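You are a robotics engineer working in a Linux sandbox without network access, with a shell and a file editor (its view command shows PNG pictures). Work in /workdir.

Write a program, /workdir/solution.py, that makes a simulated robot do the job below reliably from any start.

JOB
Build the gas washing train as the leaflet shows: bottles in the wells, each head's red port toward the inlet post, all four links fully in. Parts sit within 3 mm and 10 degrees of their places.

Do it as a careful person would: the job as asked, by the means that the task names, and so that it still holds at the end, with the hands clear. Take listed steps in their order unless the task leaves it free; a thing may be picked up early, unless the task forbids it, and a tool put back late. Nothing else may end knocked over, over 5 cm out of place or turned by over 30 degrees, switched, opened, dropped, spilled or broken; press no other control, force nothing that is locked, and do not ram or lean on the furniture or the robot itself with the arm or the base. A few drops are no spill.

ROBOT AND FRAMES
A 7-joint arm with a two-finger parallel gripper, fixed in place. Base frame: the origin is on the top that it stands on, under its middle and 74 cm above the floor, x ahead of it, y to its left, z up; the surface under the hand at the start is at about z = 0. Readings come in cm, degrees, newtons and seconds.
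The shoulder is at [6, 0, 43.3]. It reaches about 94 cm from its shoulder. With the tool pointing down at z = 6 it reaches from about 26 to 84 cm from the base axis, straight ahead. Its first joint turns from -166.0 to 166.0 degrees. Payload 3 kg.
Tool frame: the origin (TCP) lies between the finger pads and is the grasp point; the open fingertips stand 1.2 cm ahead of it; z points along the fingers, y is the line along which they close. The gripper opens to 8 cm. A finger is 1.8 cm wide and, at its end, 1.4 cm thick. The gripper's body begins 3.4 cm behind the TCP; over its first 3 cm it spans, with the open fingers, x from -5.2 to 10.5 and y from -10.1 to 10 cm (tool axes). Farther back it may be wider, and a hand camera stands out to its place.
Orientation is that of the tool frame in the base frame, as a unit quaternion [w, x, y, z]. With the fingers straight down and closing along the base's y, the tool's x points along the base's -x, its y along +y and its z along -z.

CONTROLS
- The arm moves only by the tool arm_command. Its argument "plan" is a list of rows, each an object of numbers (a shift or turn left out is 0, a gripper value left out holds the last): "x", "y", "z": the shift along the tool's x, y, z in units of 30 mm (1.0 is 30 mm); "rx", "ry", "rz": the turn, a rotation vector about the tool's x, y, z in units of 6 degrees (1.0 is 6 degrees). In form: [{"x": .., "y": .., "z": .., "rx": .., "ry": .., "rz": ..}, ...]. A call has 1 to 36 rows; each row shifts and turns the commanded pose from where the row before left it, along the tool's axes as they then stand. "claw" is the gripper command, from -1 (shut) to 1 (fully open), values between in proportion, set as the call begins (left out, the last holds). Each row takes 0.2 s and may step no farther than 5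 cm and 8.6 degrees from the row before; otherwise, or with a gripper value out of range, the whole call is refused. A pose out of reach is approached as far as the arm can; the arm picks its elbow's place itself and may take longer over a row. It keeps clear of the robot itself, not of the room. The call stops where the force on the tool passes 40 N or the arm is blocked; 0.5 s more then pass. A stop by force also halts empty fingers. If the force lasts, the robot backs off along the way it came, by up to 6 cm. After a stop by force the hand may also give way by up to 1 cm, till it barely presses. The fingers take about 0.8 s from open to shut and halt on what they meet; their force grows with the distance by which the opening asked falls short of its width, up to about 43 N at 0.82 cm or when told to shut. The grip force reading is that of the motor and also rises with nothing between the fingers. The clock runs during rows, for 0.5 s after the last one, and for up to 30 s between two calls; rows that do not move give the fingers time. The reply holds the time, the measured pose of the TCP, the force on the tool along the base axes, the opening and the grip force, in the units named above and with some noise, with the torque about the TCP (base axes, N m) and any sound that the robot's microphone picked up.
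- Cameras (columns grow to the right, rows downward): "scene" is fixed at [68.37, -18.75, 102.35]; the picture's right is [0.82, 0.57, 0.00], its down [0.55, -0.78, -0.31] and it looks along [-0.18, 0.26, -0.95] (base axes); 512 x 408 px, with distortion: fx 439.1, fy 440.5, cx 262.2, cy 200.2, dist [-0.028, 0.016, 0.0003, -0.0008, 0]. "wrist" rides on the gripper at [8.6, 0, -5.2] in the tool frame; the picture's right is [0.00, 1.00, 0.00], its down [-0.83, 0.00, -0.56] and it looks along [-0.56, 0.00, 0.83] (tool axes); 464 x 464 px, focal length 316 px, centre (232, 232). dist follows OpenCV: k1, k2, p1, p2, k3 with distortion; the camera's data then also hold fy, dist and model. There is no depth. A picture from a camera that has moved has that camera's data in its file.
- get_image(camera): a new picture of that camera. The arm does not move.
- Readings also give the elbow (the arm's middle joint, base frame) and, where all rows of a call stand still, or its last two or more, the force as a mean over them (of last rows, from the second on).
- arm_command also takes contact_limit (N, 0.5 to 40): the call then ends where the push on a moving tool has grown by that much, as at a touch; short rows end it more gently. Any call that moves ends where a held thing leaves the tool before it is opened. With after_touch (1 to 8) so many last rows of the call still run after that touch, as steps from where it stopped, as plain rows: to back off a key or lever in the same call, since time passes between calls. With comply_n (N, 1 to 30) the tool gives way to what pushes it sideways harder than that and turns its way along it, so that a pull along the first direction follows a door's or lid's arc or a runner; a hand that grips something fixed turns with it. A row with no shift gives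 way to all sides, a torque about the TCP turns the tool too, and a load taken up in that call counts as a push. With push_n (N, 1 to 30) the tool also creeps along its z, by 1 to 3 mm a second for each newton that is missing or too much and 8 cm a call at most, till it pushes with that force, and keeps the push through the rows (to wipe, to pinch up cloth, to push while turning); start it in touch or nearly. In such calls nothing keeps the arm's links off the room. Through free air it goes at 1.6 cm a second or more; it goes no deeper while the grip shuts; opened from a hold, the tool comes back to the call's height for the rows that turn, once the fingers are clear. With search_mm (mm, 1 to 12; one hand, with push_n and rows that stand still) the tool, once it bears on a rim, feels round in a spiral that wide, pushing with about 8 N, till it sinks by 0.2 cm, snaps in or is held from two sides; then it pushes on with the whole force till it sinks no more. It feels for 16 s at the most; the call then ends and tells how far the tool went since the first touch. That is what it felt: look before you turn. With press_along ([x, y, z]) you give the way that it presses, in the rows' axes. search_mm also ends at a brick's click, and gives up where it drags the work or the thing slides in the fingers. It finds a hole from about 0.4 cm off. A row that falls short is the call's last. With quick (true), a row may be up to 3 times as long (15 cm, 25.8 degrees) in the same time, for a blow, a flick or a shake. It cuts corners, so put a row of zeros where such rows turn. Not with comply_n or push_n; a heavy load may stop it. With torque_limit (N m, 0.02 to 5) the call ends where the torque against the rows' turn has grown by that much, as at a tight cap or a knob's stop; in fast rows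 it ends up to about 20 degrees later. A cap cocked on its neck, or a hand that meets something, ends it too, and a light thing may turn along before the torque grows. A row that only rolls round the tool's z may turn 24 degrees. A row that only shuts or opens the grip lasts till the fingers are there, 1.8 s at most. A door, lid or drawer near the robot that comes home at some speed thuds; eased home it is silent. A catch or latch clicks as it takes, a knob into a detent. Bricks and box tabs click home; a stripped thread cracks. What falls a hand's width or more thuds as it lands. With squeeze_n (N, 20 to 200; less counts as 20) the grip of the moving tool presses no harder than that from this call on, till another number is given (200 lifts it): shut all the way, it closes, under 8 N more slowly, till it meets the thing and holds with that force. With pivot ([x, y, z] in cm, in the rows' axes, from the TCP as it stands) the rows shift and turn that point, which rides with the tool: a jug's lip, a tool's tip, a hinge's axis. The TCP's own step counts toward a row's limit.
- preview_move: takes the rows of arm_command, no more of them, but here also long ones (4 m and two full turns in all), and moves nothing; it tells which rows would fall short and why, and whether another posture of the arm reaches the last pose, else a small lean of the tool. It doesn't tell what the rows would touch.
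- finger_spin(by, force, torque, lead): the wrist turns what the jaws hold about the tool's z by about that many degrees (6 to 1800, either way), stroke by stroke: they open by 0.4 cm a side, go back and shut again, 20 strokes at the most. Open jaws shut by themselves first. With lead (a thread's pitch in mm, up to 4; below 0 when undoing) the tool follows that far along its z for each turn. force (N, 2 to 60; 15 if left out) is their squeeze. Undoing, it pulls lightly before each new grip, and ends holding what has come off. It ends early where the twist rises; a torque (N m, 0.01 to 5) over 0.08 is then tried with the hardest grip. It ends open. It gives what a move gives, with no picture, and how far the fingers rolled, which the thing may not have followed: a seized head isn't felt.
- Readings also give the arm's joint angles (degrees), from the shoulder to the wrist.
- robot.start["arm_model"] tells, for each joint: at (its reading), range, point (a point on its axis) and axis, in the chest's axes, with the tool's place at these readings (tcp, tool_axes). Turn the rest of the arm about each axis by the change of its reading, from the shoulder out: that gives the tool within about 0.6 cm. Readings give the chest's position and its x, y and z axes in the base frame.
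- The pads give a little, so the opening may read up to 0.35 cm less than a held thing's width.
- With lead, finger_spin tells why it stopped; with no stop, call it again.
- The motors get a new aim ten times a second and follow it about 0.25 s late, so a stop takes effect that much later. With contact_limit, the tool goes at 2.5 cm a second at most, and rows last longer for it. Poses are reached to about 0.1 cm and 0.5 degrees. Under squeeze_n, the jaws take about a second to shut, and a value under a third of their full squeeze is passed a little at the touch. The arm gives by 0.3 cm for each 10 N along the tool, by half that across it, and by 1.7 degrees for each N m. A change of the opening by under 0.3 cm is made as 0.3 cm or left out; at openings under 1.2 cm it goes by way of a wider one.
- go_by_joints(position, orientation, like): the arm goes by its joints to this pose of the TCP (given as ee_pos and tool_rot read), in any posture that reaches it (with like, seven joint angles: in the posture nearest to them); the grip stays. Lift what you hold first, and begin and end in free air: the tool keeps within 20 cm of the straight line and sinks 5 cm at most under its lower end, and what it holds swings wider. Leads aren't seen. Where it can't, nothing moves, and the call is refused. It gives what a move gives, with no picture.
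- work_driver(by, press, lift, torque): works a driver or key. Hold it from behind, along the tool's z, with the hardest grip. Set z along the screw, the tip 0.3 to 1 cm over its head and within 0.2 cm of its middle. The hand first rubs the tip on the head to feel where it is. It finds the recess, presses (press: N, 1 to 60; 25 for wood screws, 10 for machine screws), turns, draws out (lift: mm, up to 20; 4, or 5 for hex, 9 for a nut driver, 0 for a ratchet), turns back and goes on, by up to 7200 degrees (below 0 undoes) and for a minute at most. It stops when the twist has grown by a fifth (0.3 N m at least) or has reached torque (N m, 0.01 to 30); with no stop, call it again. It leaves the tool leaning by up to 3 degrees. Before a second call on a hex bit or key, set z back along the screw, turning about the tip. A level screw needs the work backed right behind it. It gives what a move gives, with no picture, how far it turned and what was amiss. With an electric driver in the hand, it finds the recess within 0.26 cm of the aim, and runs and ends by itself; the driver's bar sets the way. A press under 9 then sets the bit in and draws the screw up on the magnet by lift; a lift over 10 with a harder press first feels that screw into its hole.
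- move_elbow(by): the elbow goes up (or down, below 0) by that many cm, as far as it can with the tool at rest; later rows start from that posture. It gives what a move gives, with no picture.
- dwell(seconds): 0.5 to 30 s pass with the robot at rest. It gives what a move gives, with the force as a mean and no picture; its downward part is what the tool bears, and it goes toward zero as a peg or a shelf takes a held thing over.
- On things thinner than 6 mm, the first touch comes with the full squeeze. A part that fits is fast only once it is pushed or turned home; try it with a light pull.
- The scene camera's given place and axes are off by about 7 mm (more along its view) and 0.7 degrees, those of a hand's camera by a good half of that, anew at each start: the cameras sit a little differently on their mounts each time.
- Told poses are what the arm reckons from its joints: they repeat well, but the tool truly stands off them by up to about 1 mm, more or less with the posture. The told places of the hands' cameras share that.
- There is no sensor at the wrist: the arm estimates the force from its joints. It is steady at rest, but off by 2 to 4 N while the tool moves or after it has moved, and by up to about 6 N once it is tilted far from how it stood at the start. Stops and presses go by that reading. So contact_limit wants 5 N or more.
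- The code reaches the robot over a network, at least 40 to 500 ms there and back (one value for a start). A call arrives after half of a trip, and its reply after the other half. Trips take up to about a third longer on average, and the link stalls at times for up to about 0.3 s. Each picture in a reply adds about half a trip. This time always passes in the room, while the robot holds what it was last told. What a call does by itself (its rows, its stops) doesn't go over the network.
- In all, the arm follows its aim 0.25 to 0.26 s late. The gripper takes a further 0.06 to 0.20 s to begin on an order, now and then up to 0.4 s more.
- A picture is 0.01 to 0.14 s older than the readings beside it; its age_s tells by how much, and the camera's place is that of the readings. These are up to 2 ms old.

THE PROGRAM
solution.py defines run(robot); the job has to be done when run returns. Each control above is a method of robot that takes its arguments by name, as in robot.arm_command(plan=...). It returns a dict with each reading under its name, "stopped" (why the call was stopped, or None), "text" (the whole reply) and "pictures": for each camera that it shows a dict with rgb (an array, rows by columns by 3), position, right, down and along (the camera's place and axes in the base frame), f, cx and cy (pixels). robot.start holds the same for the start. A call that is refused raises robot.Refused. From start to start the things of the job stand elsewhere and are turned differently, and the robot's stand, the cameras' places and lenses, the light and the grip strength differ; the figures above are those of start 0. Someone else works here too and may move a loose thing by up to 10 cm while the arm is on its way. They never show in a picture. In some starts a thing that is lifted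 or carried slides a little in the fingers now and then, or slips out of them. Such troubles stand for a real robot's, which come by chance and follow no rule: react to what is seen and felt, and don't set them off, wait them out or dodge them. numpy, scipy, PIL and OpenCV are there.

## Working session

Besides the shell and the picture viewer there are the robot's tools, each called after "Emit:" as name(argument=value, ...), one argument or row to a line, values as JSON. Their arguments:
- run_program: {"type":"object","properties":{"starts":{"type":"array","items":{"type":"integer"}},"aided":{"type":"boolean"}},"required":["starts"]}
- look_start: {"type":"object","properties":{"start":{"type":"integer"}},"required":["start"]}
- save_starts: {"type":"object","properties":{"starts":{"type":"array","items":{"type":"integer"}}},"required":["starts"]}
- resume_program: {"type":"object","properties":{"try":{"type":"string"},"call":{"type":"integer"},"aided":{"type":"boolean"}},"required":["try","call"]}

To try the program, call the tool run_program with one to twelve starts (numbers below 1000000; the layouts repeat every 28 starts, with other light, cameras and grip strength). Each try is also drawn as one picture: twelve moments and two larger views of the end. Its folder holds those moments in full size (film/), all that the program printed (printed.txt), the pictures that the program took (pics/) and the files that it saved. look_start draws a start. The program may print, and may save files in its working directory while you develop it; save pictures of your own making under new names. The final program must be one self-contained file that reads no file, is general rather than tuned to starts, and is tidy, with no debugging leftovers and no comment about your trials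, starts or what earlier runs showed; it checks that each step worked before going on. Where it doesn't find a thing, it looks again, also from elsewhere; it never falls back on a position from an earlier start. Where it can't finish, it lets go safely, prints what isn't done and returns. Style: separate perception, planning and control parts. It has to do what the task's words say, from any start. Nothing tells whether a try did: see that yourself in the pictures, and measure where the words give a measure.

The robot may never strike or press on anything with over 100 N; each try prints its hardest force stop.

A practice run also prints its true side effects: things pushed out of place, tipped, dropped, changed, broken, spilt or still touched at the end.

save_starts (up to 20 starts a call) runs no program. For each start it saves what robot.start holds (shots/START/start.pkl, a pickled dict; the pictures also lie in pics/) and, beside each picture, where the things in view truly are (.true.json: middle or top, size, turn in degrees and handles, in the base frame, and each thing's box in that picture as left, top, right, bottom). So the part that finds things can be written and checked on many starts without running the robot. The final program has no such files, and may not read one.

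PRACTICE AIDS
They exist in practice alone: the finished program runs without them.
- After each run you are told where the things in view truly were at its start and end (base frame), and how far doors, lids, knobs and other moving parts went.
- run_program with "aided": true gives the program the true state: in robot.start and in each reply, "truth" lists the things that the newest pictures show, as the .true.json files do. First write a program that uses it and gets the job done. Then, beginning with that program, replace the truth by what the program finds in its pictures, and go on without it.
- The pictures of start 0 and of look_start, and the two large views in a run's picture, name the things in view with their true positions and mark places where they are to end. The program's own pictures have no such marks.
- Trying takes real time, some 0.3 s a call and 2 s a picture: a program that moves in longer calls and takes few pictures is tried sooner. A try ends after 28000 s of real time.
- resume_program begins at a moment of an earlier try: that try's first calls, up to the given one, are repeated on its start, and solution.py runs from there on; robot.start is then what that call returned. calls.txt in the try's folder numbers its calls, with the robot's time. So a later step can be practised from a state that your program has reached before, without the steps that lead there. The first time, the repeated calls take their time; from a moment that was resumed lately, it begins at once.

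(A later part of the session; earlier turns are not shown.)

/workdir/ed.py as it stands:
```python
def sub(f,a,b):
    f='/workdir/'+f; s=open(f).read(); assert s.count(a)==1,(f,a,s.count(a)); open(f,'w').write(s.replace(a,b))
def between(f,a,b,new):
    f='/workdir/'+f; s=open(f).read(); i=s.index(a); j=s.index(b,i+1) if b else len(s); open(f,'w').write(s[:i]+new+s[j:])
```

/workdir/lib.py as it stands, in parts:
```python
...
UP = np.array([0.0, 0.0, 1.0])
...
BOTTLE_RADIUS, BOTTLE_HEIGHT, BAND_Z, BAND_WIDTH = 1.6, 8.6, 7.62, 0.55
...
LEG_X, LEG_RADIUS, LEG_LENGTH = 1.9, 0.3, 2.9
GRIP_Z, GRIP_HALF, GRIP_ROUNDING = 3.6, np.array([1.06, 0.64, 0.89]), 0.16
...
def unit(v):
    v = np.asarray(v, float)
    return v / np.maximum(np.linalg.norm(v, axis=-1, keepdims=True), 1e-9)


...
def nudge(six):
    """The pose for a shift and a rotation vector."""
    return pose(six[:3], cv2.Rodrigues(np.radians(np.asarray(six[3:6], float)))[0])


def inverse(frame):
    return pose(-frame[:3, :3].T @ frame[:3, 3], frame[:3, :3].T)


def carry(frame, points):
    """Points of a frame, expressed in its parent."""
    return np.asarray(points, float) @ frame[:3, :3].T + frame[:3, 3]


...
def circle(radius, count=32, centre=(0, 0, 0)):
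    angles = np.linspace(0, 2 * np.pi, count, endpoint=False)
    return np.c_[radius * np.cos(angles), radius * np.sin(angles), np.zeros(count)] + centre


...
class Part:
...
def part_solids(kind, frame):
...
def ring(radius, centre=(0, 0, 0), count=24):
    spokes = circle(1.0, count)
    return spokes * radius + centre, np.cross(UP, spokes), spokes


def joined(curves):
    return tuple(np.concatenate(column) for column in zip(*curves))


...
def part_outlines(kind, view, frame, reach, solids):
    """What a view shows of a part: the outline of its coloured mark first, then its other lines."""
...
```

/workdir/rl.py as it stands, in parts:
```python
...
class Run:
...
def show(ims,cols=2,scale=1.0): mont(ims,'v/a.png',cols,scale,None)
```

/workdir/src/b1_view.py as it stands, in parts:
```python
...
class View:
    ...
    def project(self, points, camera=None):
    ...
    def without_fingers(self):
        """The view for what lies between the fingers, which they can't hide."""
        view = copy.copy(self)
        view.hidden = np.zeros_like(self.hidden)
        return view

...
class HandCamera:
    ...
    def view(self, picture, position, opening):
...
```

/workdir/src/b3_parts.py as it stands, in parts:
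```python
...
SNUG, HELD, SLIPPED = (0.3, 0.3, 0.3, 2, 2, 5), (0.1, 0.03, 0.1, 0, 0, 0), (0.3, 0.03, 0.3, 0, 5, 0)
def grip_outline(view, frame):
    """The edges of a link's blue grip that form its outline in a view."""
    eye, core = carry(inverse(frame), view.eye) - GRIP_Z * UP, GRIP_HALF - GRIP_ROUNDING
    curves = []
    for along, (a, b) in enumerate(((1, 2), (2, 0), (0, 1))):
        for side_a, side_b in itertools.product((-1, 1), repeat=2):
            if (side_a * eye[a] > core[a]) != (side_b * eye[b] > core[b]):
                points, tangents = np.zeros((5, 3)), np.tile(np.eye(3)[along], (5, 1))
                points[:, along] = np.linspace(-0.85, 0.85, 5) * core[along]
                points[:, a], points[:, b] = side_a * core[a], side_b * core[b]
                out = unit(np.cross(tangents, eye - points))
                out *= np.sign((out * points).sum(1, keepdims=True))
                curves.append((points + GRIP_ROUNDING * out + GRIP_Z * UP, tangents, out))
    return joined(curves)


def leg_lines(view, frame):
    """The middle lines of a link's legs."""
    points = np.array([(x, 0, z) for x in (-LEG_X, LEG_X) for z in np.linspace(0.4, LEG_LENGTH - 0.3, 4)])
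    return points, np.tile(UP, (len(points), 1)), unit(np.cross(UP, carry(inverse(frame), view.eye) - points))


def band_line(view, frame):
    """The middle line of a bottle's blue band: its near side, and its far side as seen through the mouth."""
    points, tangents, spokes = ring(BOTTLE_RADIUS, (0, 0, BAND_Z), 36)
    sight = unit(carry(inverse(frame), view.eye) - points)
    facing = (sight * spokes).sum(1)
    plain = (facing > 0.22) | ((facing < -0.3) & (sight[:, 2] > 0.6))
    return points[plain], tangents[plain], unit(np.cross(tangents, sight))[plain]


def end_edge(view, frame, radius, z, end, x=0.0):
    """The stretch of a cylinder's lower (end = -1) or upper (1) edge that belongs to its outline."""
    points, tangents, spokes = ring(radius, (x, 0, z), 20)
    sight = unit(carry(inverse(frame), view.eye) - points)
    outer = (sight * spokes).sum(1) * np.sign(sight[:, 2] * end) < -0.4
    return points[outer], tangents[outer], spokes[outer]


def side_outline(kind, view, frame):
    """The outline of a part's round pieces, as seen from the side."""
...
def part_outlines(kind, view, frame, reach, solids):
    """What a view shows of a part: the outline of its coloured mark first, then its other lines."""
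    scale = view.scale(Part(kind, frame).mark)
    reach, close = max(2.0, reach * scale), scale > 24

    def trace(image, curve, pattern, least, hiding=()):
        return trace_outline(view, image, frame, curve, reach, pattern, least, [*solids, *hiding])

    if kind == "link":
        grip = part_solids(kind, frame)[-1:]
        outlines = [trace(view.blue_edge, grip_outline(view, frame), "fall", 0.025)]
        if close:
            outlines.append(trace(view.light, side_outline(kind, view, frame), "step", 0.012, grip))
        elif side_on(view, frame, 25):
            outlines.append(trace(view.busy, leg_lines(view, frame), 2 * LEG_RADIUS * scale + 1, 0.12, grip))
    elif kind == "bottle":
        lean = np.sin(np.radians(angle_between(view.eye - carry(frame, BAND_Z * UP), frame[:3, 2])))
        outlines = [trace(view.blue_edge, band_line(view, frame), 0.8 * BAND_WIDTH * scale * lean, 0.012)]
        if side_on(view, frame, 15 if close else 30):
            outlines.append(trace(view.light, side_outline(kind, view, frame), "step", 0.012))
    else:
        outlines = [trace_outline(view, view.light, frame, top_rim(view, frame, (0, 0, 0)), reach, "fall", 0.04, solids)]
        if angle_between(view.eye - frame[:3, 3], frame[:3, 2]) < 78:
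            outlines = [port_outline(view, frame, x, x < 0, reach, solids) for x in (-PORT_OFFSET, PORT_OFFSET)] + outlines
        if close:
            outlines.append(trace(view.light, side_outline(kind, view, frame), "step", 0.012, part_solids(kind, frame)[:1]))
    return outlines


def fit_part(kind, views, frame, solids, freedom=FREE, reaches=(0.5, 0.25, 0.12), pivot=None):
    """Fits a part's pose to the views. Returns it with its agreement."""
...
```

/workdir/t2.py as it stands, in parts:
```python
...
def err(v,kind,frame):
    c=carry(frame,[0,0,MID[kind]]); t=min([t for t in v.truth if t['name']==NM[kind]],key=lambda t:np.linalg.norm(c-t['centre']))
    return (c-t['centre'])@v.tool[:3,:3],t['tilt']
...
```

```bash
cd /workdir && cat dev.py build.py rl.py t2.py t6.py draw.py truth.py ed.py; ls runs scenes
```

```text
# ---- development logging
import pickle as _pk, time as _tm, traceback as _tb
np.set_printoptions(precision=2,suppress=True,linewidth=200)
_L={'views':[],'events':[],'scenes':[]}; _out=open('dev.txt','w'); _B={}
def _log(*a): print('%6.1f'%_B.get('t',0),'#%d'%_B.get('n',0),*a,file=_out,flush=True)
def _kit(p): return (inverse(_B['b'].scene.kit)@p) if _B['b'].scene.kit is not None else p
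def _d(p): q=_kit(p); return '(%.2f %.2f %.2f t%.1f y%.1f)'%(*q[:3,3],angle_between(q[:3,2],UP),heading(q[:3,0]))
def _wrap(cls,name,before=None,after=None):
    f=getattr(cls,name) if cls else globals()[name]
    def g(*a,**k):
        if before: before(*a,**k)
        r=f(*a,**k)
        if after: after(r,*a,**k)
        return r
    if cls: setattr(cls,name,g)
    else: globals()[name]=g
def _read(r,self,reply):
    _B['t']=reply['time_s']; _B['n']=_B.get('n',-1)+1
    if reply.get('stopped'): _log('  stop:',reply['stopped'][:90],'F',reply['wrist_force'],'w',reply['width'])
_wrap(Arm,'read',after=_read)
_pic=Arm.picture
def _picture(self,camera):
    r=self.robot.get_image(camera=camera); _B['n']+=1; _B['truth']=r.get('truth'); return r['pictures'][camera]
Arm.picture=_picture
def _view(v,self,picture,position,opening):
    v.index=len(_L['views']); _L['views'].append((dict(picture),np.array(position),opening,_B.get('truth')))
_wrap(HandCamera,'view',after=_view)
_MID={'link':2.25,'bottle':4.3,'head':-4.5}; _NM={'link':'tube link','bottle':'gas washing bottle','head':'bottle head'}
def _err(kind,frame):
    T=[t for t in (_B.get('truth') or []) if t['name']==_NM[kind]]
    if not T: return ''
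    c=carry(frame,[0,0,_MID[kind]]); t=min(T,key=lambda t:np.linalg.norm(c-t['centre']))
    return 'ERR%s tt%s'%(c-t['centre'],t['tilt'])
def _stock(r,self,*a):
    _log('STOCK',len(_L['views']),'views; missing',self.scene.missing())
    for p in self.scene.parts:
        if not p.seated: _log('   ',p.kind,_d(p.pose),'level' if p.level else '')
_wrap(Lookout,'take_stock',after=_stock)
def _next0(self,j): _L['scenes'].append(_pk.dumps((self.scene.kit,self.scene.leaflet,[(p.kind,p.pose,p.level,p.seated,p.moves) for p in self.scene.parts],j))); _B['c']=_tm.process_time()
def _next(m,self,j):
    if m is None: return _log('MOVE none')
    ln=lambda v: angle_between((v.frame@m.grasp.hold)[:3,2],-UP)
    _log('MOVE %d'%(len(_L['scenes'])-1),m.part.kind,_d(m.part.pose),'SEAT' if m.seats else 'PARK',_d(m.place.frame),'w%.1f lean %.0f/%.0f cost %.1f %.1f %.1f cpu %.0f'%(m.grasp.width,ln(m.pick),ln(m.place),m.grasp.cost,m.pick.cost,m.place.cost,_tm.process_time()-_B['c']))
_wrap(Planner,'next_move',_next0,_next)
_conf=Lookout.confirm
def _confirm(self,part,view):
    f,sh=fit_part(part.kind,[view],part.pose,self.scene.screens(without=[part]),LEVEL); old=part.mark
    _L['events'].append(('confirm',view.index,part.kind,part.pose,f))
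    _log('  confirm v%d'%view.index,part.kind,sh,'d',Part(part.kind,f).mark-old,_d(f),_err(part.kind,f))
    return _conf(self,part,view)
Lookout.confirm=_confirm
def _held(r,kind,view,frame):
    _L['events'].append(('held',view.index,kind,frame,r))
    if r is None: return _log('  held v%d NONE'%view.index)
    a,b=inverse(view.tool)@frame,inverse(view.tool)@r; m=b@inverse(a)
    _log('  held v%d'%view.index,agreement(kind,[view],r,[]),'d',m[:3,3],'rot',Rotation.from_matrix(m[:3,:3]).as_rotvec(degrees=True),_err(kind,r),'w',_B['b'].arm.width)
_wrap(None,'fit_held',after=_held)
_wrap(Lookout,'find_seat',after=lambda r,self,move,view:_log('  seat at',_d(r)))
_wrap(None,'locate_ring',after=lambda r,views,point,trace:_log('   ring',None if r is None else r-point))
_wrap(Builder,'push_home',after=lambda r,self,goal:_log('  home',r,'off',self.arm.pose[:3,3]-self.tool_for(goal)[:3,3],'F',self.arm.force))
_wrap(Arm,'feel_for_hole',after=lambda r,self:_log('  FEEL',self.pose[:3,3]))
_wrap(Lookout,'forget',before=lambda self,p:_log('  forget',p.kind,_d(p.pose)))
_ti=Trouble.__init__
def _trouble(self,*a): _log('TROUBLE',*a); Exception.__init__(self,*a)
Trouble.__init__=_trouble
_wrap(Builder,'build',before=lambda self:_B.update(b=self))
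_run=run
def run(robot):
    go=robot.go_by_joints
    def go2(**k):
        was=_B['b'].arm.joints.round().astype(int).tolist(); like=np.array(k['like'])
        try: r=go(**k)
        except robot.Refused as e: _log('  REFUSED',was,'->',like.round().astype(int).tolist(),np.array(k['position']),str(e)[:60]); raise
        if np.abs(like-r['joint angles']).max()>6: _log('  POSTURE',like.round().astype(int).tolist(),'got',np.round(r['joint angles']).astype(int).tolist())
        return r
    robot.go_by_joints=go2
    try: _run(robot)
    except Exception: _log(_tb.format_exc()); print(_tb.format_exc()[-600:])
    finally:
        b=_B['b']; _L['error']=b.lookout.camera.error; _L['kit']=b.scene.kit; _L['leaflet']=b.scene.leaflet; _L['mount']=b.lookout.camera.mount
        _L['start']={k:v for k,v in robot.start.items() if k!='pictures'}
        _pk.dump(_L,open('log.pkl','wb')); _log('END cpu %.0f'%_tm.process_time())
import glob,sys
files=sorted(glob.glob('/workdir/src/*.py'))
src=''.join(open(f).read() for f in files)
open('/workdir/lib.py','w').write(src)
extra=''.join('\n'+open(f).read() for f in sys.argv[1:])
open('/workdir/solution.py','w').write(src.rstrip('\n')+'\n'+extra)
from draw import *
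import glob
class Run:
    def __init__(s,name):
        s.dir=glob.glob(f'/workdir/runs/{name}*')[0] if not name.startswith('/') else name
        s.L=L=pickle.load(open(s.dir+'/log.pkl','rb')); s.cam=HandCamera.__new__(HandCamera); s.cam.mount=L['mount']; s.cam.error=L['error']
        s.K=Kinematics(L['start']); s.R=Router(s.K)
    def v(s,i):
        p,pos,w,t=s.L['views'][i]; v=s.cam.view(p,pos,w); v.rgb=p['rgb']; v.truth=t; v.index=i; return v
    def scene(s,i):
        k,l,P,j=pickle.loads(s.L['scenes'][i]); sc=Scene(); sc.kit,sc.leaflet=k,l; sc.parts=[Part(*p) for p in P]; return sc,j
def show(ims,cols=2,scale=1.0): mont(ims,'v/a.png',cols,scale,None)
from rl import *
MID={'link':2.25,'bottle':4.3,'head':-4.5}; NM={'link':'tube link','bottle':'gas washing bottle','head':'bottle head'}
def err(v,kind,frame):
    c=carry(frame,[0,0,MID[kind]]); t=min([t for t in v.truth if t['name']==NM[kind]],key=lambda t:np.linalg.norm(c-t['centre']))
    return (c-t['centre'])@v.tool[:3,:3],t['tilt']
if __name__=='__main__':
  import sys
  for name in sys.argv[1:]:
    r=Run(name)
    for e,i,kind,f0,f1 in r.L['events']:
        if e=='held':
            v=r.v(i); f=fit_held(kind,v,f0)
            if f is None: print(i,kind,'NONE'); continue
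            m=inverse(v.tool)@f@inverse(f0)@v.tool; E,tt=err(v,kind,f)
            print(i,kind[0],agreement(kind,[v.without_fingers()],f,[]),'d',m[:3,3][[0,2]],'%.1f'%Rotation.from_matrix(m[:3,:3]).as_rotvec(degrees=True)[1],'err',E,'t%.0f/%d'%(Part(kind,f).tilt,tt))
from truth import *
import sys,time
def desc(sc,p):
    q=inverse(sc.kit)@p
    return f"({q[0,3]:.1f},{q[1,3]:.1f},{q[2,3]:.1f})"
def lean(T): return angle_between(T[:3,2],-UP)
def sim(s,sc,verbose=True):
    K=Kinematics(start(s)); R=Router(K); P=Planner(R,sc); q=np.array(start(s)['joint angles'],float)
    n=0; t00=time.time()
    while any(sc.open_seats(k) for k in STAGES):
        t0=time.time(); m=P.next_move(q)
        if m is None: pickle.dump((sc,q),open(f'scenes/stuck{s}.pkl','wb')); print(s,'STUCK',[(p.kind,desc(sc,p.pose),round(p.tilt)) for p in sc.parts if not p.seated]); return False
        g=m.grasp; sol=sc.solids(without=[m.part]); hb=hand_balls(g.opening)
        r1=next(R.routes(sc.solids(),q,m.pick.joints,hb),None); r2=next(R.routes(sol,m.pick.joints,m.place.joints,hb+load_balls(m.part.kind,inverse(g.hold))),None)
        if verbose or r1 is None or r2 is None:
            print(s,m.part.kind,desc(sc,m.part.pose),'tilt%.0f'%m.part.tilt,'->','SEAT' if m.seats else 'park'+desc(sc,m.place.frame),'w%.1f'%g.width,
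              'lean %.0f/%.0f'%(lean(m.pick.frame@g.hold),lean(m.place.frame@g.hold)),'cost %.1f %.1f %.1f'%(g.cost,m.pick.cost,m.place.cost),'routes',r1 and len(r1),r2 and len(r2),'%.1fs'%(time.time()-t0),flush=True)
        p=m.part; p.pose=m.place.frame; p.moves+=1; p.seated=m.seats; q=m.place.joints; n+=1
        if p.kind=='bottle' and not p.upright: p.pose=frame_along(p.pose[:3,3],p.pose[:3,2])
    print(s,'done',n,'moves %.0fs'%(time.time()-t00)); return True
if __name__=='__main__':
    for s in map(int,sys.argv[1:]): sim(s,pickle.load(open(f'scenes/{s}.pkl','rb')))
from truth import *
from mont import mont
def crops(V,parts,points=None,n=6,size=220,cm=12):
    ims=[]
    for i,p in enumerate(parts):
        c=carry(p.pose,[0,0,{'link':2.25,'bottle':4.3,'head':-1}[p.kind]]) if points is None else points[i]
        row=[]
        for v in V:
            if v.shows(v.project(c)) and len(row)<n:
                q=v.project(c); z=size/(cm*v.scale(c)); M=np.array([[z,0,size/2-z*q[0]],[0,z,size/2-z*q[1]]])
                im=cv2.warpAffine(v.rgb[...,::-1].copy(),M,(size,size),flags=cv2.INTER_CUBIC)
                for o in part_outlines(p.kind,v,p.pose,.2,[]):
                    for x in o.pixels: cv2.circle(im,tuple(np.rint(x*z+M[:,2]).astype(int)),1,(0,0,255),-1)
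                    for x in v.project(carry(p.pose,o.points)): cv2.circle(im,tuple(np.rint(x*z+M[:,2]).astype(int)),1,(0,255,0),-1)
                row.append(im)
        ims+=row+[np.zeros((size,size,3),np.uint8)]*(n-len(row))
    mont(ims,'v/a.png',n,1.0,None)
def wire(im,v,solids,z,col=(0,255,0)):
    for s in solids:
        if s.round: segs=[(a,b) for h in (-1,1) for C in [circle(s.half[0],24,(0,0,h*s.half[2]))] for a,b in zip(C,np.roll(C,1,0))]
        else:
            C=np.array(list(itertools.product((-1,1),repeat=3)))
            segs=[(a*s.half,b*s.half) for a in C for b in C if np.abs(a-b).sum()==2]
        for a,b in segs:
            P=v.project(carry(s.frame,np.linspace(a,b,8)))
            for p,q in zip(P,P[1:]):
                if np.abs(np.r_[p,q]).max()<999: cv2.line(im,tuple(np.rint(p*z+z/2-.5).astype(int)),tuple(np.rint(q*z+z/2-.5).astype(int)),col,1,cv2.LINE_AA)
def big(v,z): return cv2.resize(v.rgb[...,::-1].copy(),None,fx=z,fy=z,interpolation=cv2.INTER_CUBIC)
import json,pickle,numpy as np
from lib import *
def things(s):
    T={}
    for ss in (s%28,s%28+28):
      for c in('scene','wrist'):
        try: J=json.load(open(f'/workdir/shots/{ss}/pics/000_{c}.true.json'))['things']
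        except FileNotFoundError: continue
        for t in J:
            if not any(k[0]==t['name'] and np.linalg.norm(np.subtract(k[1],t['centre']))<.5 for k in T): T[(t['name'],tuple(t['centre']))]=t
    return list(T.values())
def true_kit(s):
    H=[t for t in things(s) if t['name']=='bottle head']
    yaw=np.mean([t['yaw'] for t in H])+5
    c=np.mean([t['centre'] for t in H],0)
    return shift(c[0],c[1])@turn('z',yaw)@shift(-23.5,3)
def start(s): return pickle.load(open(f'/workdir/shots/{s}/start.pkl','rb'))
def survey(s,run='008'):
    f=f'/workdir/runs/{run}_start{s}/log.pkl'; L=pickle.load(open(f,'rb'))
    st=start(s); w,x,y,z=st['tool_rot']; cam=HandCamera(st['pictures']['wrist'],pose(st['ee_pos'],Rotation.from_quat([x,y,z,w]).as_matrix()))
    V=[cam.view(p,T[:3,3],w) for p,T,w in L]
    k,cam.error=calibrate(V,find_kit(V)[1])
    V=[cam.view(p,T[:3,3],w) for p,T,w in L]
    for v,l in zip(V,L): v.rgb=l[0]['rgb']
    return k,V
np.set_printoptions(precision=2,suppress=True,linewidth=170)
def sub(f,a,b):
    f='/workdir/'+f; s=open(f).read(); assert s.count(a)==1,(f,a,s.count(a)); open(f,'w').write(s.replace(a,b))
def between(f,a,b,new):
    f='/workdir/'+f; s=open(f).read(); i=s.index(a); j=s.index(b,i+1) if b else len(s); open(f,'w').write(s[:i]+new+s[j:])
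runs:
002_start1
004_start0
005_start0
006_start0
007_start1
007_start11
007_start17
007_start7
008_start1
008_start11
008_start13
008_start17
008_start20
008_start23
008_start24
008_start6
008_start7
008_start9
009_start1
010_start22
011_start3
011_start4
012_start4
013_start4
014_start4

scenes:
1.pkl
11.pkl
13.pkl
17.pkl
20.pkl
23.pkl
24.pkl
6.pkl
7.pkl
9.pkl
stuck1.pkl
stuck7.pkl
stuck9.pkl
```

View /workdir/start0/pics/000_scene.png

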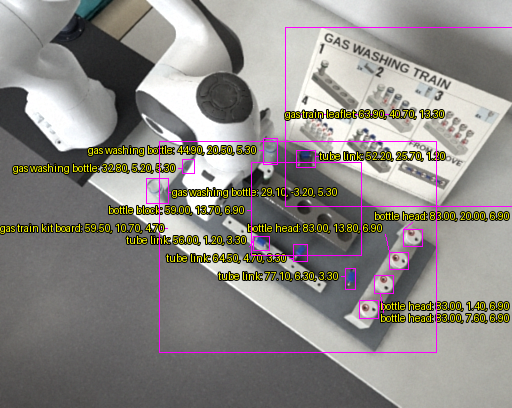

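```bash
cd /workdir && cat > t3.py <<'EOF'
from t2 import *
import sys
r=Run(sys.argv[1]); ims=[]
ev=[e for e in r.L['events'] if e[0]=='held']
print([(e[1],e[2][0]) for e in ev])
for e,i,kind,f0,f1 in ev:
    if str(i) in sys.argv[2:]:
        v=r.v(i); z=2; im=big(v,z); vv=v.without_fingers()
        for o in part_outlines(kind,vv,f0,.25,[]):
            for x in o.pixels: cv2.circle(im,tuple(np.rint(x*z+.5).astype(int)),1,(0,0,255),-1)
            for x in v.project(carry(f0,o.points)): cv2.circle(im,tuple(np.rint(x*z+.5).astype(int)),1,(0,255,0),-1)
        ims.append(im[230:928,170:760])
if ims: show(ims,3)
EOF
python3 t3.py 011_start3; python3 t3.py 012_start4
```

```text
[(19, 'l'), (20, 'l'), (24, 'b'), (25, 'b'), (29, 'b'), (30, 'b'), (34, 'b'), (35, 'b'), (39, 'b'), (40, 'b'), (44, 'h'), (45, 'h'), (49, 'h'), (50, 'h'), (54, 'h'), (55, 'h'), (59, 'h'), (60, 'h'), (64, 'l'), (65, 'l'), (73, 'l'), (74, 'l'), (78, 'l'), (79, 'l'), (80, 'l'), (87, 'l'), (88, 'l'), (92, 'l'), (93, 'l'), (94, 'l')]
[(20, 'l'), (26, 'b'), (27, 'b'), (31, 'b'), (32, 'b'), (36, 'b'), (37, 'b'), (41, 'b'), (42, 'b'), (46, 'h'), (47, 'h'), (51, 'h'), (52, 'h'), (56, 'h'), (57, 'h'), (58, 'h'), (59, 'h')]
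```

```bash
cd /workdir && python3 t3.py 011_start3 19 24 25 44 45 65 >/dev/null
```

```text
(no output)
```

View /workdir/v/a.png

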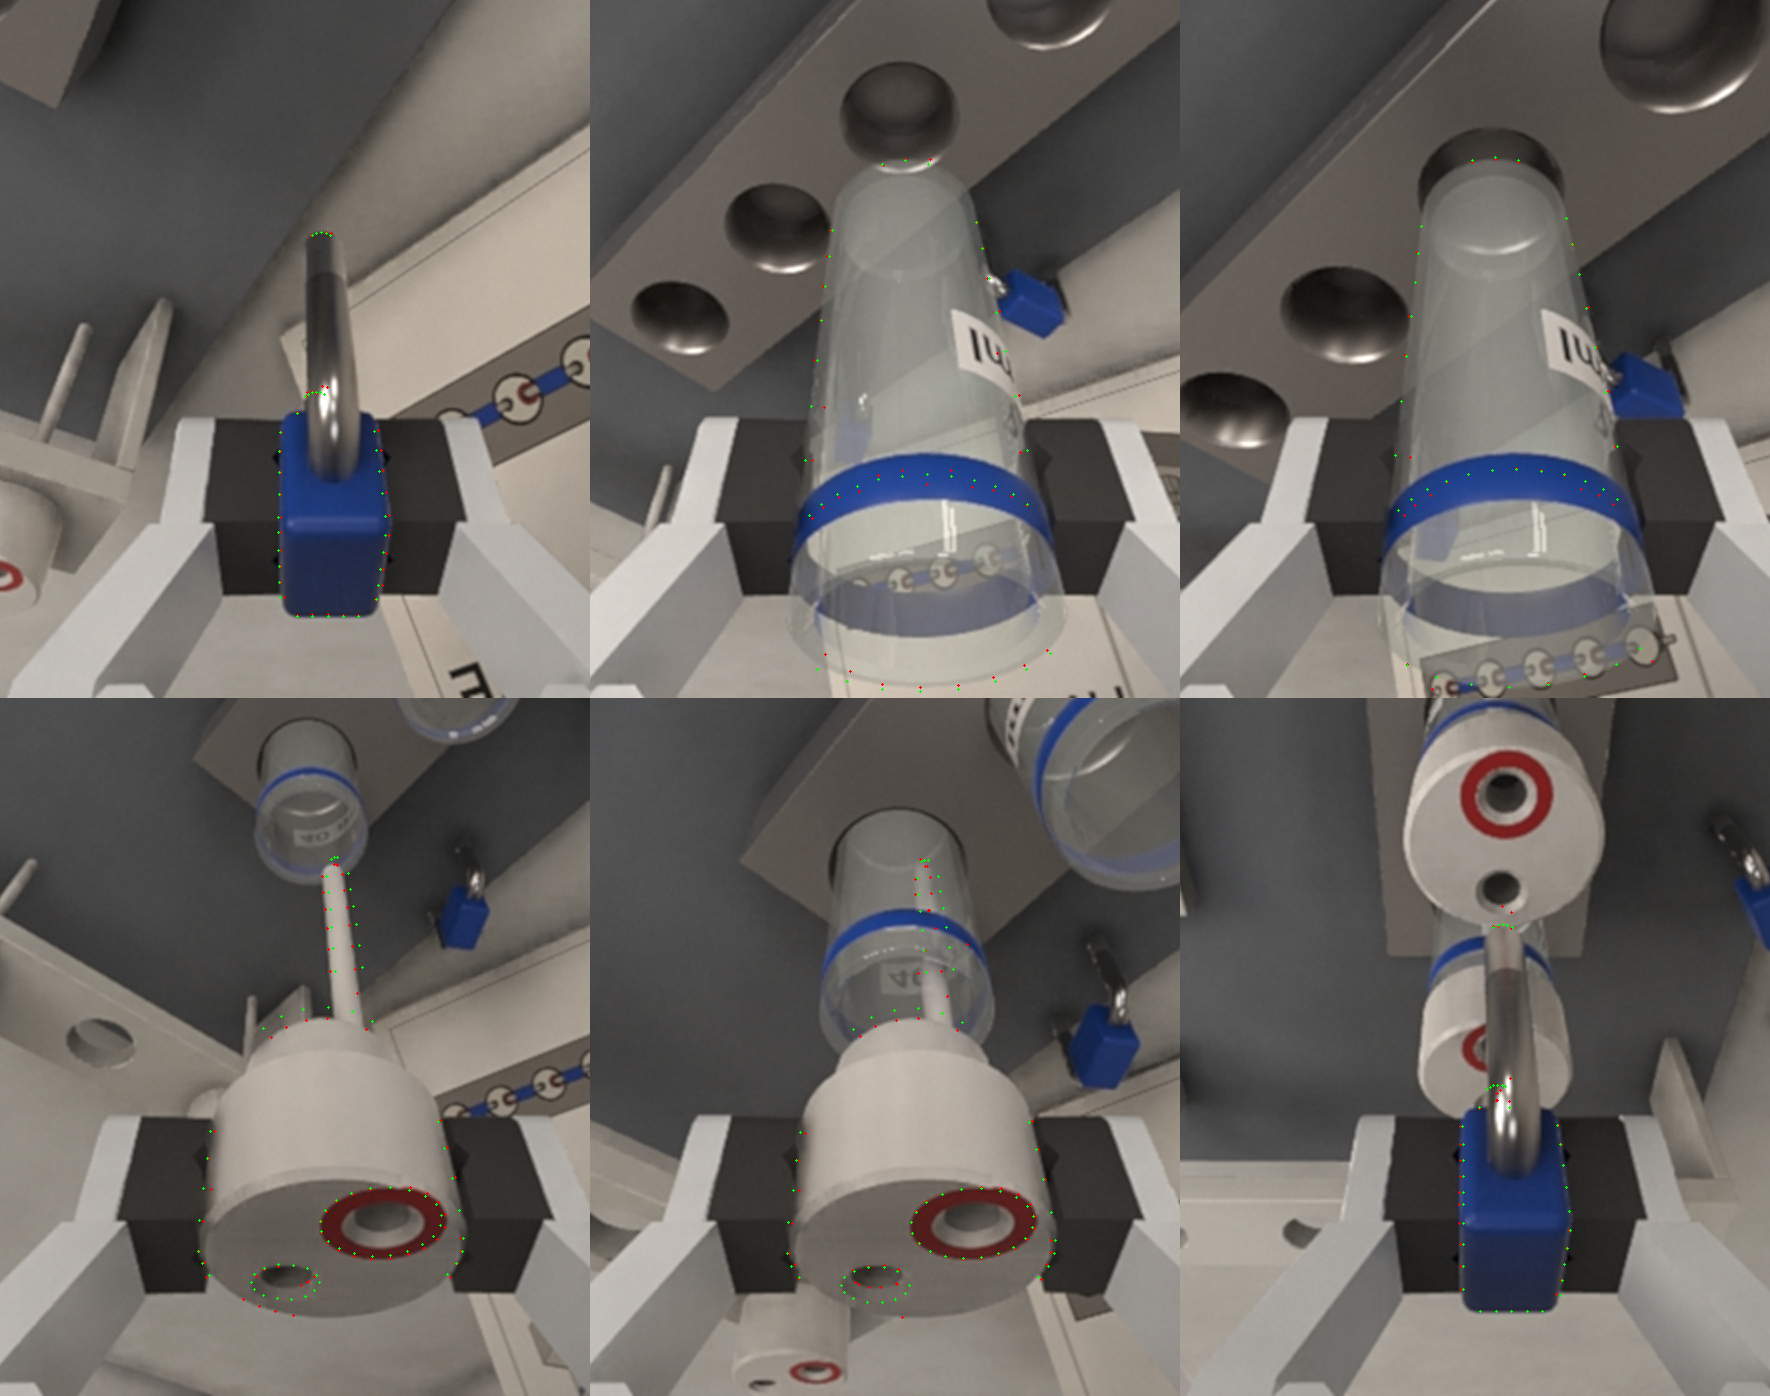

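```bash
cd /workdir && python3 - <<'EOF'
from ed import *
f='src/b3_parts.py'
sub(f,'''points, tangents = np.zeros((5, 3)), np.tile(np.eye(3)[along], (5, 1))
                points[:, along] = np.linspace(-0.85, 0.85, 5) * core[along]''','''points, tangents = np.zeros((5, 3)), np.tile(np.eye(3)[along], (5, 1))
                points[:, along] = np.linspace(-0.95, 0.95, 5) * core[along]''')
between(f,'def leg_lines','def band_line','''def tube_root(view, frame):
    """Where the tube enters the end of a link's grip that faces the camera."""
    end = np.sign(carry(inverse(frame), view.eye)[0]) * GRIP_HALF[0]
    spokes = circle(1.0, 24)[:, ::-1]
    points = spokes * LEG_RADIUS + (end, 0, GRIP_Z)
    sight = unit(carry(inverse(frame), view.eye) - points)
    plain = ((sight * spokes).sum(1) > 0.25) & (np.abs(sight[:, 0]) > 0.4)
    return points[plain], np.cross([1, 0, 0], spokes)[plain], spokes[plain]


def leg_lines(view, frame):
    """The middle lines of a link's legs."""
    points = np.array([(x, 0, z) for x in (-LEG_X, LEG_X) for z in np.linspace(0.4, LEG_LENGTH - 0.3, 4)])
    return points, np.tile(UP, (len(points), 1)), unit(np.cross(UP, carry(inverse(frame), view.eye) - points))


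''')
between(f,'def band_line','def end_edge','''def band_line(view, frame, edge=0):
    """The middle line of a bottle's blue band, or its lower (-1) or upper (1) edge.

    These are its near side, and its far side as seen through the mouth.
    """
    points, tangents, spokes = ring(BOTTLE_RADIUS, (0, 0, BAND_Z + edge * BAND_WIDTH / 2), 36)
    sight = unit(carry(inverse(frame), view.eye) - points)
    facing = (sight * spokes).sum(1)
    plain = (facing > 0.22) | ((facing < -0.3) & (sight[:, 2] > 0.4))
    return points[plain], tangents[plain], np.tile(UP * (edge or 1), (plain.sum(), 1))


''')
sub(f,'''            outlines.append(trace(view.light, side_outline(kind, view, frame), "step", 0.012, grip))
        elif''','''            outlines += [trace(view.blue_edge, tube_root(view, frame), "rise", 0.025),
                         trace(view.light, side_outline(kind, view, frame), "step", 0.012, grip)]
        elif''')
sub(f,'''        outlines = [trace(view.blue_edge, band_line(view, frame), 0.8 * BAND_WIDTH * scale * lean, 0.012)]
''','''        if BAND_WIDTH * scale * lean > 7:
            outlines = [trace(view.blue_edge, joined([band_line(view, frame, edge) for edge in (-1, 1)]), "fall", 0.01)]
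        else:
            outlines = [trace(view.blue_edge, band_line(view, frame), 0.8 * BAND_WIDTH * scale * lean, 0.012)]
''')
EOF
python3 build.py dev.py; python3 t3.py 011_start3 19 24 25 30 35 65 >/dev/null
```

```text
(no output)
```

View /workdir/v/a.png

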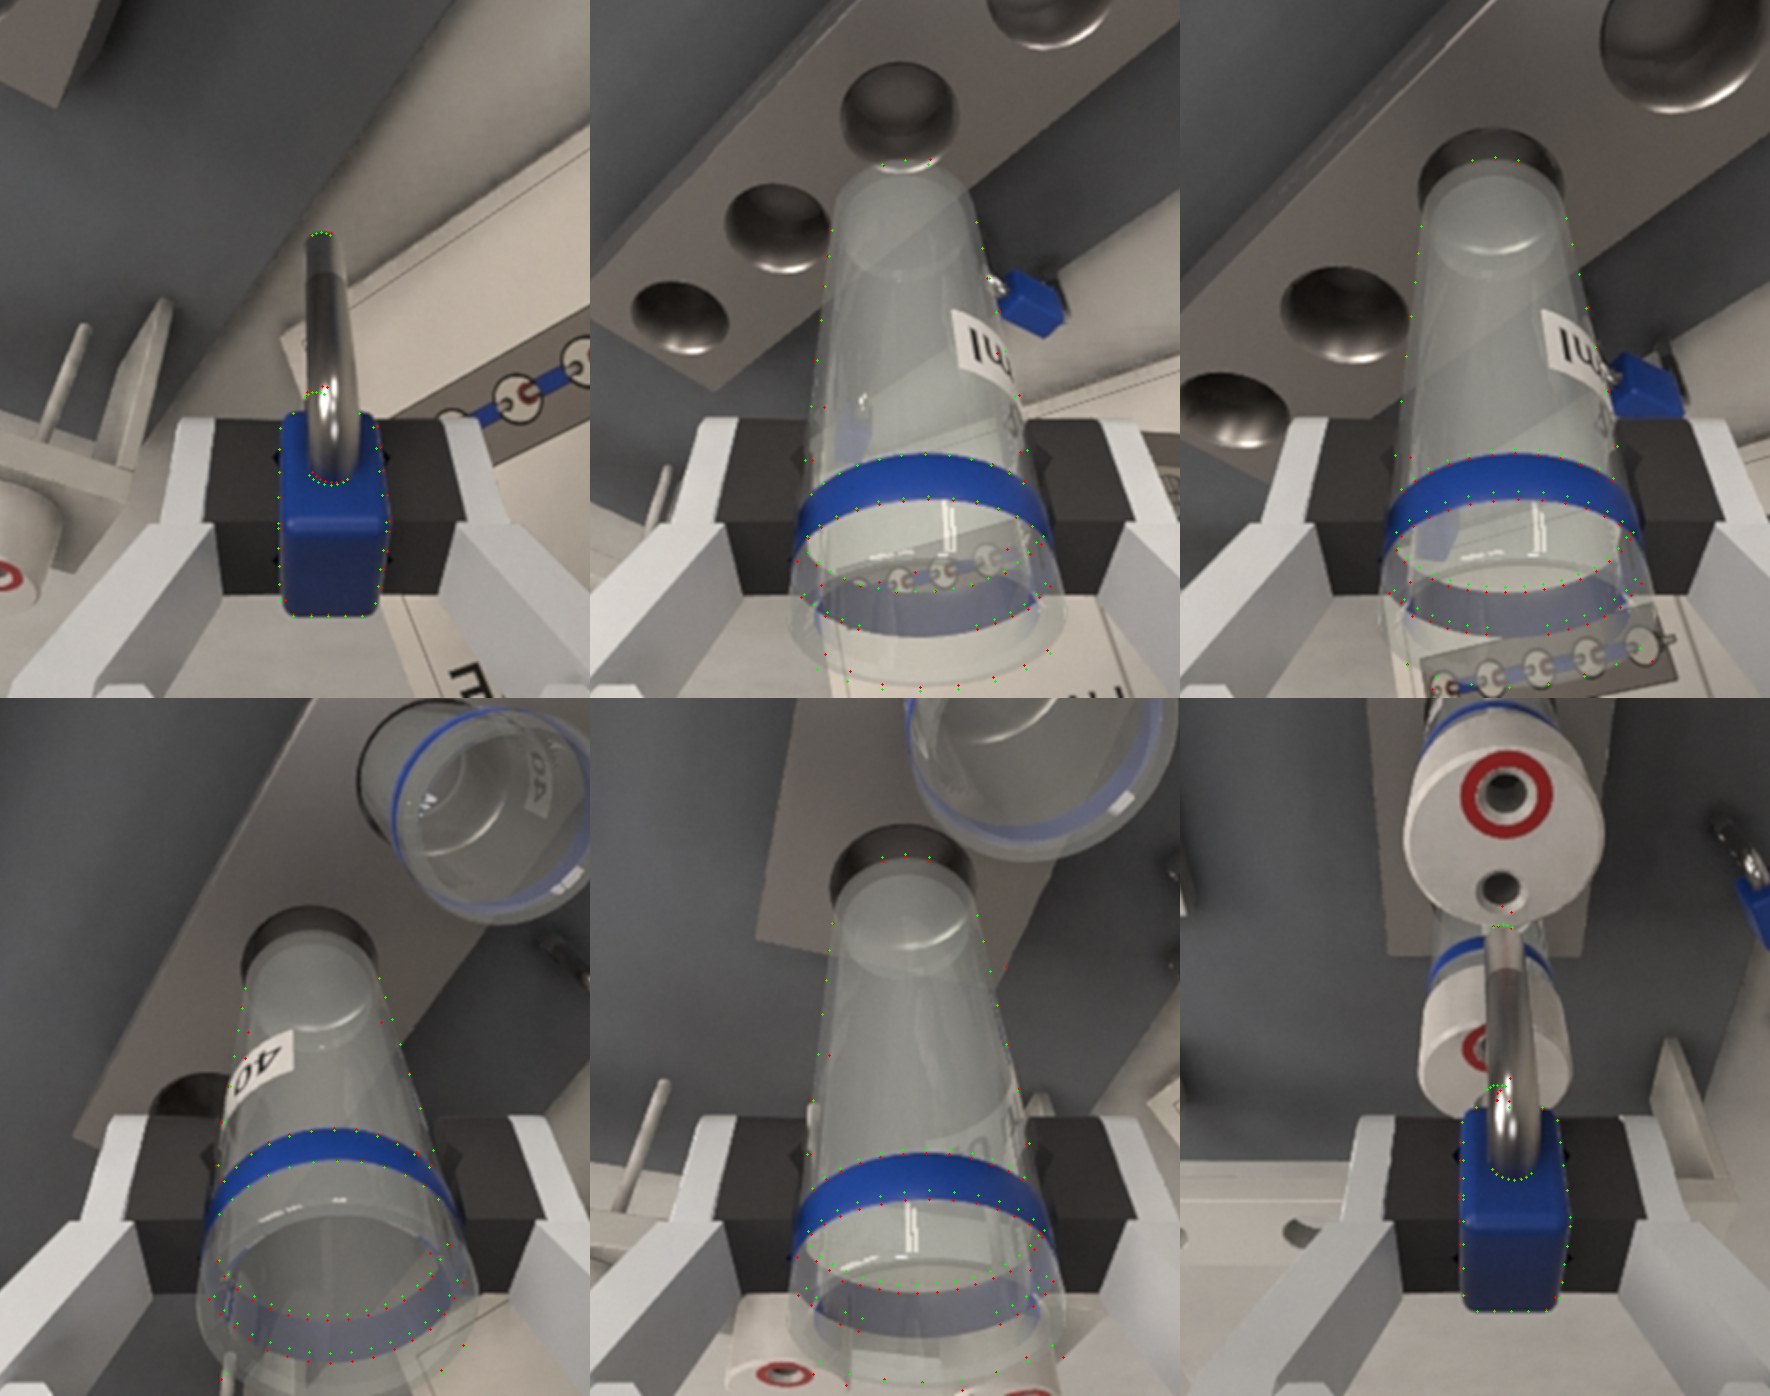

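```bash
cd /workdir && python3 - <<'EOF'
from ed import *
f='src/b3_parts.py'
sub(f,'''trace(view.light, side_outline(kind, view, frame), "step", 0.012, grip)]''','''trace(view.light, side_outline(kind, view, frame), "step", 0.012, part_solids(kind, frame))]''')
EOF
python3 build.py dev.py; cat > t4.py <<'EOF'
from t2 import *
import sys
rng=np.random.default_rng(0)
def rel(v,f,f0):
    m=inverse(v.tool)@f@inverse(f0)@v.tool; return np.r_[m[:3,3][[0,2]],Rotation.from_matrix(m[:3,:3]).as_rotvec(degrees=True)[1]]
for name in sys.argv[1:]:
    r=Run(name)
    for e,i,kind,f0,f1 in r.L['events']:
        if e=='held':
            v=r.v(i).without_fingers(); f,sh=fit_part(kind,[v],f0,[],SLIPPED,pivot=v.tool)
            E,tt=err(v,kind,f); out=[]
            for d in ((0,0,.5,0,0,0),(0,0,0,0,10,0),(0,0,-.4,0,-10,0),(0,0,-1,0,0,0)):
                g=v.tool@nudge(d)@inverse(v.tool)@f0
                h,s2=fit_part(kind,[v],g,[],SLIPPED,pivot=v.tool); x=rel(v,h,f); out.append('%.2f/%.0f(%.2f %.2f)'%(np.hypot(*x[:2]),x[2],*s2))
            print(i,kind[0],sh,rel(v,f,f0),'err',E,'t%.0f/%d'%(Part(kind,f).tilt,tt),*out)
EOF
python3 t4.py 011_start3 012_start4
```

```text
19 l [0.79 0.7 ] [ 0.05 -0.   -0.42] err [-0.04 -0.   -0.05] t1/0 0.00/-0(0.79 0.70) 0.00/0(0.79 0.70) 0.20/-6(0.53 0.47) 0.99/1(0.45 0.30)
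20 l [0.76 0.4 ] [ 0.17 -0.09  0.36] err [ 0.14 -0.01 -0.1 ] t0/0 0.13/-1(0.79 0.40) 0.04/0(0.79 0.40) 0.05/-2(0.62 0.47) 0.97/-2(0.32 0.30)
24 b [0.81 0.43] [ 0.12 -0.09  0.48] err [ 0.02 -0.01 -0.08] t0/0 0.87/7(0.83 0.30) 0.12/1(0.66 0.55) 0.56/-8(0.45 0.37) 0.72/3(0.13 0.45)
25 b [0.87 0.61] [ 0.02 -0.09  0.07] err [ 0.01  0.06 -0.07] t0/0 0.52/7(0.83 0.53) 0.30/6(0.81 0.47) 0.68/-6(0.47 0.42) 0.75/4(0.10 0.45)
29 b [0.93 0.57] [ 0.13 -0.11  0.64] err [ 0.11  0.05 -0.16] t1/0 1.09/8(0.42 0.57) 0.00/0(0.93 0.57) 0.00/-0(0.93 0.57) 0.72/2(0.06 0.56)
30 b [0.92 0.52] [ 0.17 -0.14 -0.81] err [ 0.11  0.04 -0.17] t1/1 1.15/7(0.43 0.57) 0.00/0(0.92 0.52) 0.00/-0(0.92 0.48) 0.79/4(0.02 0.58)
34 b [0.84 0.38] [ 0.09 -0.09  0.56] err [-0.02 -0.02 -0.17] t0/0 0.65/6(0.87 0.43) 0.19/6(0.87 0.29) 0.06/-0(0.85 0.42) 1.00/1(0.07 0.32)
35 b [0.87 0.5 ] [ 0.09 -0.17 -0.38] err [ 0.05  0.07 -0.17] t0/1 0.99/10(0.77 0.61) 0.53/8(0.87 0.63) 0.02/-0(0.87 0.54) 0.76/6(0.10 0.64)
39 b [0.9  0.43] [ 0.17 -0.11  0.65] err [ 0.15 -0.03 -0.14] t0/0 1.07/8(0.40 0.54) 0.01/0(0.90 0.38) 0.46/-5(0.41 0.47) 0.57/4(0.08 0.42)
40 b [0.83 0.52] [ 0.19 -0.16 -0.92] err [ 0.18  0.07 -0.19] t1/1 1.13/8(0.45 0.50) 0.01/0(0.83 0.52) 0.01/-0(0.83 0.48) 0.74/4(0.06 0.63)
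44 h [0.83 0.41] [-0.03 -0.03 -1.15] err [-0.16  0.02 -0.05] t1/0 0.69/-2(0.08 0.33) 0.04/11(0.50 0.38) 0.06/-5(0.67 0.53) 0.91/-4(0.08 0.28)
45 h [0.83 0.32] [-0.02  0.   -0.92] err [-0.15 -0.02 -0.03] t1/0 0.34/-0(0.00 0.21) 0.06/9(0.50 0.37) 0.22/-8(0.50 0.27) 0.86/-5(0.08 0.29)
49 h [0.83 0.45] [ 0.   -0.04 -1.17] err [-0.09 -0.03  0.  ] t2/1 0.25/-1(0.08 0.42) 0.09/12(0.46 0.39) 0.17/-5(0.79 0.41) 0.64/1(0.08 0.18)
50 h [0.83 0.41] [ 0.   -0.   -0.15] err [-0.05 -0.03 -0.05] t0/1 0.21/-1(0.08 0.32) 0.10/9(0.50 0.40) 0.15/-7(0.58 0.27) 0.70/-2(0.12 0.25)
54 h [0.83 0.36] [ 0.04 -0.04  0.32] err [ 0.03 -0.01 -0.02] t1/0 0.43/-1(0.00 0.28) 0.09/4(0.46 0.30) 0.20/-6(0.29 0.32) 1.01/2(0.00 0.17)
55 h [0.83 0.42] [-0.09  0.05 -1.41] err [-0.31 -0.09  0.04] t1/1 0.24/2(0.08 0.30) 0.10/5(0.54 0.25) 0.10/-1(0.83 0.40) 1.15/-0(0.00 0.17)
59 h [0.83 0.49] [ 0.06 -0.07 -1.59] err [-0.16  0.04 -0.09] t2/0 0.86/-1(0.08 0.38) 0.03/0(0.83 0.44) 0.14/-3(0.83 0.52) 0.66/5(0.00 0.33)
60 h [0.83 0.39] [-0.11  0.06 -0.34] err [-0.1   0.02  0.  ] t1/1 0.53/4(0.04 0.14) 0.13/8(0.50 0.30) 0.12/-5(0.62 0.20) 0.93/-6(0.08 0.30)
64 l [0.82 0.4 ] [ 0.24 -0.11  0.73] err [ 0.08 -0.02 -0.16] t1/0 0.04/0(0.76 0.40) 0.09/8(0.68 0.21) 0.10/-4(0.59 0.47) 0.91/0(0.38 0.25)
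65 l [0.79 0.55] [-0.    0.01 -0.49] err [-0.02  0.04 -0.06] t0/0 0.26/3(0.50 0.35) 0.23/6(0.76 0.20) 0.18/-3(0.59 0.47) 1.04/-1(0.39 0.30)
73 l [0.79 0.67] [ 0.04  0.   -1.1 ] err [-0.   -0.02 -0.07] t1/0 0.23/10(0.50 0.53) 0.42/12(0.71 0.26) 0.16/-2(0.62 0.65) 0.96/1(0.46 0.30)
74 l [0.76 0.48] [ 0.15 -0.06  0.61] err [ 0.21 -0.1  -0.1 ] t0/0 0.11/1(0.74 0.70) 0.07/7(0.79 0.20) 0.13/-5(0.59 0.47) 0.96/-2(0.39 0.38)
78 l [0.79 0.57] [ 0.07 -0.05 -1.09] err [ 0.07 -0.06 -0.13] t1/0 0.26/8(0.47 0.24) 0.36/11(0.59 0.21) 0.22/-10(0.50 0.60) 1.06/-2(0.41 0.29)
79 l [0.79 0.62] [ 0.02  0.01 -0.9 ] err [ 0.06 -0.09 -0.02] t1/0 0.24/2(0.74 0.48) 0.29/9(0.76 0.05) 0.06/-1(0.79 0.65) 1.13/-2(0.41 0.33)
80 l [0.79 0.71] [ 0.01  0.01 -0.8 ] err [ 0.02 -0.01 -0.  ] t1/0 0.24/3(0.71 0.52) 0.27/7(0.76 0.10) 0.20/-2(0.62 0.65) 1.10/-2(0.37 0.29)
87 l [0.68 0.4 ] [ 0.26 -0.14  1.75] err [ 0.33 -0.   -0.12] t2/0 0.31/5(0.41 0.30) 0.08/3(0.65 0.50) 0.30/-15(0.47 0.60) 0.92/-1(0.31 0.20)
88 l [0.68 0.45] [ 0.23 -0.14  0.1 ] err [ 0.32  0.02 -0.21] t0/0 0.27/1(0.41 0.30) 0.07/3(0.62 0.70) 0.09/-3(0.65 0.42) 0.91/-1(0.41 0.30)
92 l [0.71 0.4 ] [ 0.15 -0.11 -0.13] err [ 0.13 -0.01 -0.06] t0/0 0.24/4(0.41 0.25) 0.24/5(0.59 0.60) 0.15/-6(0.53 0.47) 0.88/2(0.34 0.24)
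93 l [0.79 0.76] [ 0.02 -0.03 -0.57] err [ 0.07 -0.03  0.03] t1/0 0.06/3(0.59 0.50) 0.15/6(0.76 0.10) 0.19/-7(0.56 0.44) 0.95/8(0.32 0.00)
94 l [0.79 0.76] [ 0.04 -0.02 -0.88] err [ 0.04 -0.03 -0.08] t1/0 0.01/0(0.79 0.76) 0.01/0(0.79 0.81) 0.20/-6(0.50 0.44) 0.97/-0(0.39 0.29)
20 l [0.76 0.65] [ 0.12 -0.03 -1.18] err [ 0.11 -0.07 -0.11] t2/0 0.07/3(0.59 0.50) 0.18/7(0.47 0.10) 0.18/-7(0.59 0.65) 0.97/2(0.26 0.15)
26 b [0.79 0.4 ] [ 0.13 -0.08  0.41] err [ 0.07 -0.04 -0.15] t0/0 0.62/4(0.81 0.48) 0.39/5(0.87 0.42) 0.40/-10(0.40 0.30) 0.77/6(0.09 0.43)
27 b [0.77 0.48] [ 0.03 -0.1   0.42] err [-0.04  0.01 -0.1 ] t0/0 0.72/6(0.87 0.39) 0.48/8(0.87 0.55) 0.41/-5(0.52 0.48) 0.73/5(0.10 0.48)
31 b [0.81 0.44] [ 0.15 -0.11 -0.14] err [-0.01 -0.05 -0.17] t1/0 0.53/5(0.88 0.43) 0.18/2(0.63 0.52) 0.46/-8(0.45 0.40) 0.92/2(0.10 0.50)
32 b [0.71 0.38] [ 0.17 -0.12 -0.19] err [ 0.01 -0.06 -0.2 ] t0/0 0.79/3(0.50 0.37) 0.16/5(0.84 0.57) 0.32/-7(0.45 0.35) 0.89/2(0.10 0.36)
36 b [0.88 0.61] [-0.08  0.05  1.48] err [-0.22  0.04  0.01] t1/0 0.45/7(0.53 0.40) 0.20/4(0.81 0.22) 0.68/-7(0.87 0.52) 0.94/-2(0.38 0.57)
37 b [0.84 0.65] [-0.14  0.01  1.9 ] err [-0.18  0.07 -0.04] t2/0 0.59/-0(0.03 0.61) 0.16/7(0.56 0.47) 0.65/-7(0.77 0.43) 0.92/-2(0.19 0.57)
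41 b [0.78 0.48] [ 0.13 -0.1  -0.05] err [-0.   -0.   -0.18] t0/0 0.31/3(0.75 0.63) 0.28/3(0.75 0.59) 0.51/-5(0.41 0.48) 0.89/2(0.03 0.61)
42 b [0.82 0.52] [ 0.14 -0.17 -0.38] err [ 0.05  0.   -0.19] t1/0 1.14/10(0.66 0.58) 0.40/7(0.84 0.45) 0.33/-8(0.39 0.55) 0.69/6(0.09 0.61)
46 h [0.83 0.38] [ 0.05 -0.02 -0.39] err [-0.09 -0.02 -0.07] t1/0 0.47/-1(0.08 0.31) 0.08/9(0.46 0.26) 0.24/-8(0.04 0.32) 0.79/-1(0.00 0.25)
47 h [0.83 0.47] [-0.27  0.14 -0.99] err [-0.3  -0.02 -0.02] t1/0 0.42/-0(0.08 0.17) 0.41/9(0.46 0.23) 0.46/-8(0.04 0.32) 0.98/0(0.00 0.33)
51 h [0.58 0.08] [ 0.15 -0.04 -1.42] err [ 0.45  0.37 -0.05] t1/2 0.79/11(0.12 0.18) 0.15/11(0.12 0.22) 0.53/-6(0.04 0.28) 0.98/1(0.00 0.18)
52 h [0.67 0.17] [ 0.05  0.   -1.97] err [ 0.35  0.38 -0.04] t2/2 0.84/-1(0.08 0.19) 0.14/11(0.21 0.17) 0.49/-6(0.04 0.21) 0.93/3(0.00 0.24)
56 h [0.83 0.33] [ 0.01  0.02 -0.41] err [-0.11 -0.02 -0.16] t1/0 0.45/-1(0.08 0.27) 0.07/8(0.46 0.26) 0.14/-5(0.08 0.39) 0.84/-0(0.00 0.19)
57 h [0.5  0.42] [ 0.08 -0.04 -0.42] err [ 0.38 -0.13 -0.08] t1/5 0.54/3(0.12 0.28) 0.26/8(0.46 0.25) 0.40/-6(0.83 0.52) 0.81/1(0.00 0.31)
58 h [0.42 0.35] [ 0.04  0.01 -6.48] err [ 0.63 -0.08  0.1 ] t10/18 0.61/10(0.00 0.36) 0.23/18(0.17 0.20) 0.11/-7(0.83 0.46) 0.83/14(0.00 0.21)
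59 h [0.5  0.44] [-0.27  0.08 -6.  ] err [ 0.39 -0.07  0.14] t6/12 0.44/9(0.00 0.28) 0.28/10(0.50 0.25) 0.17/-5(0.83 0.33) 1.01/3(0.06 0.34)
```

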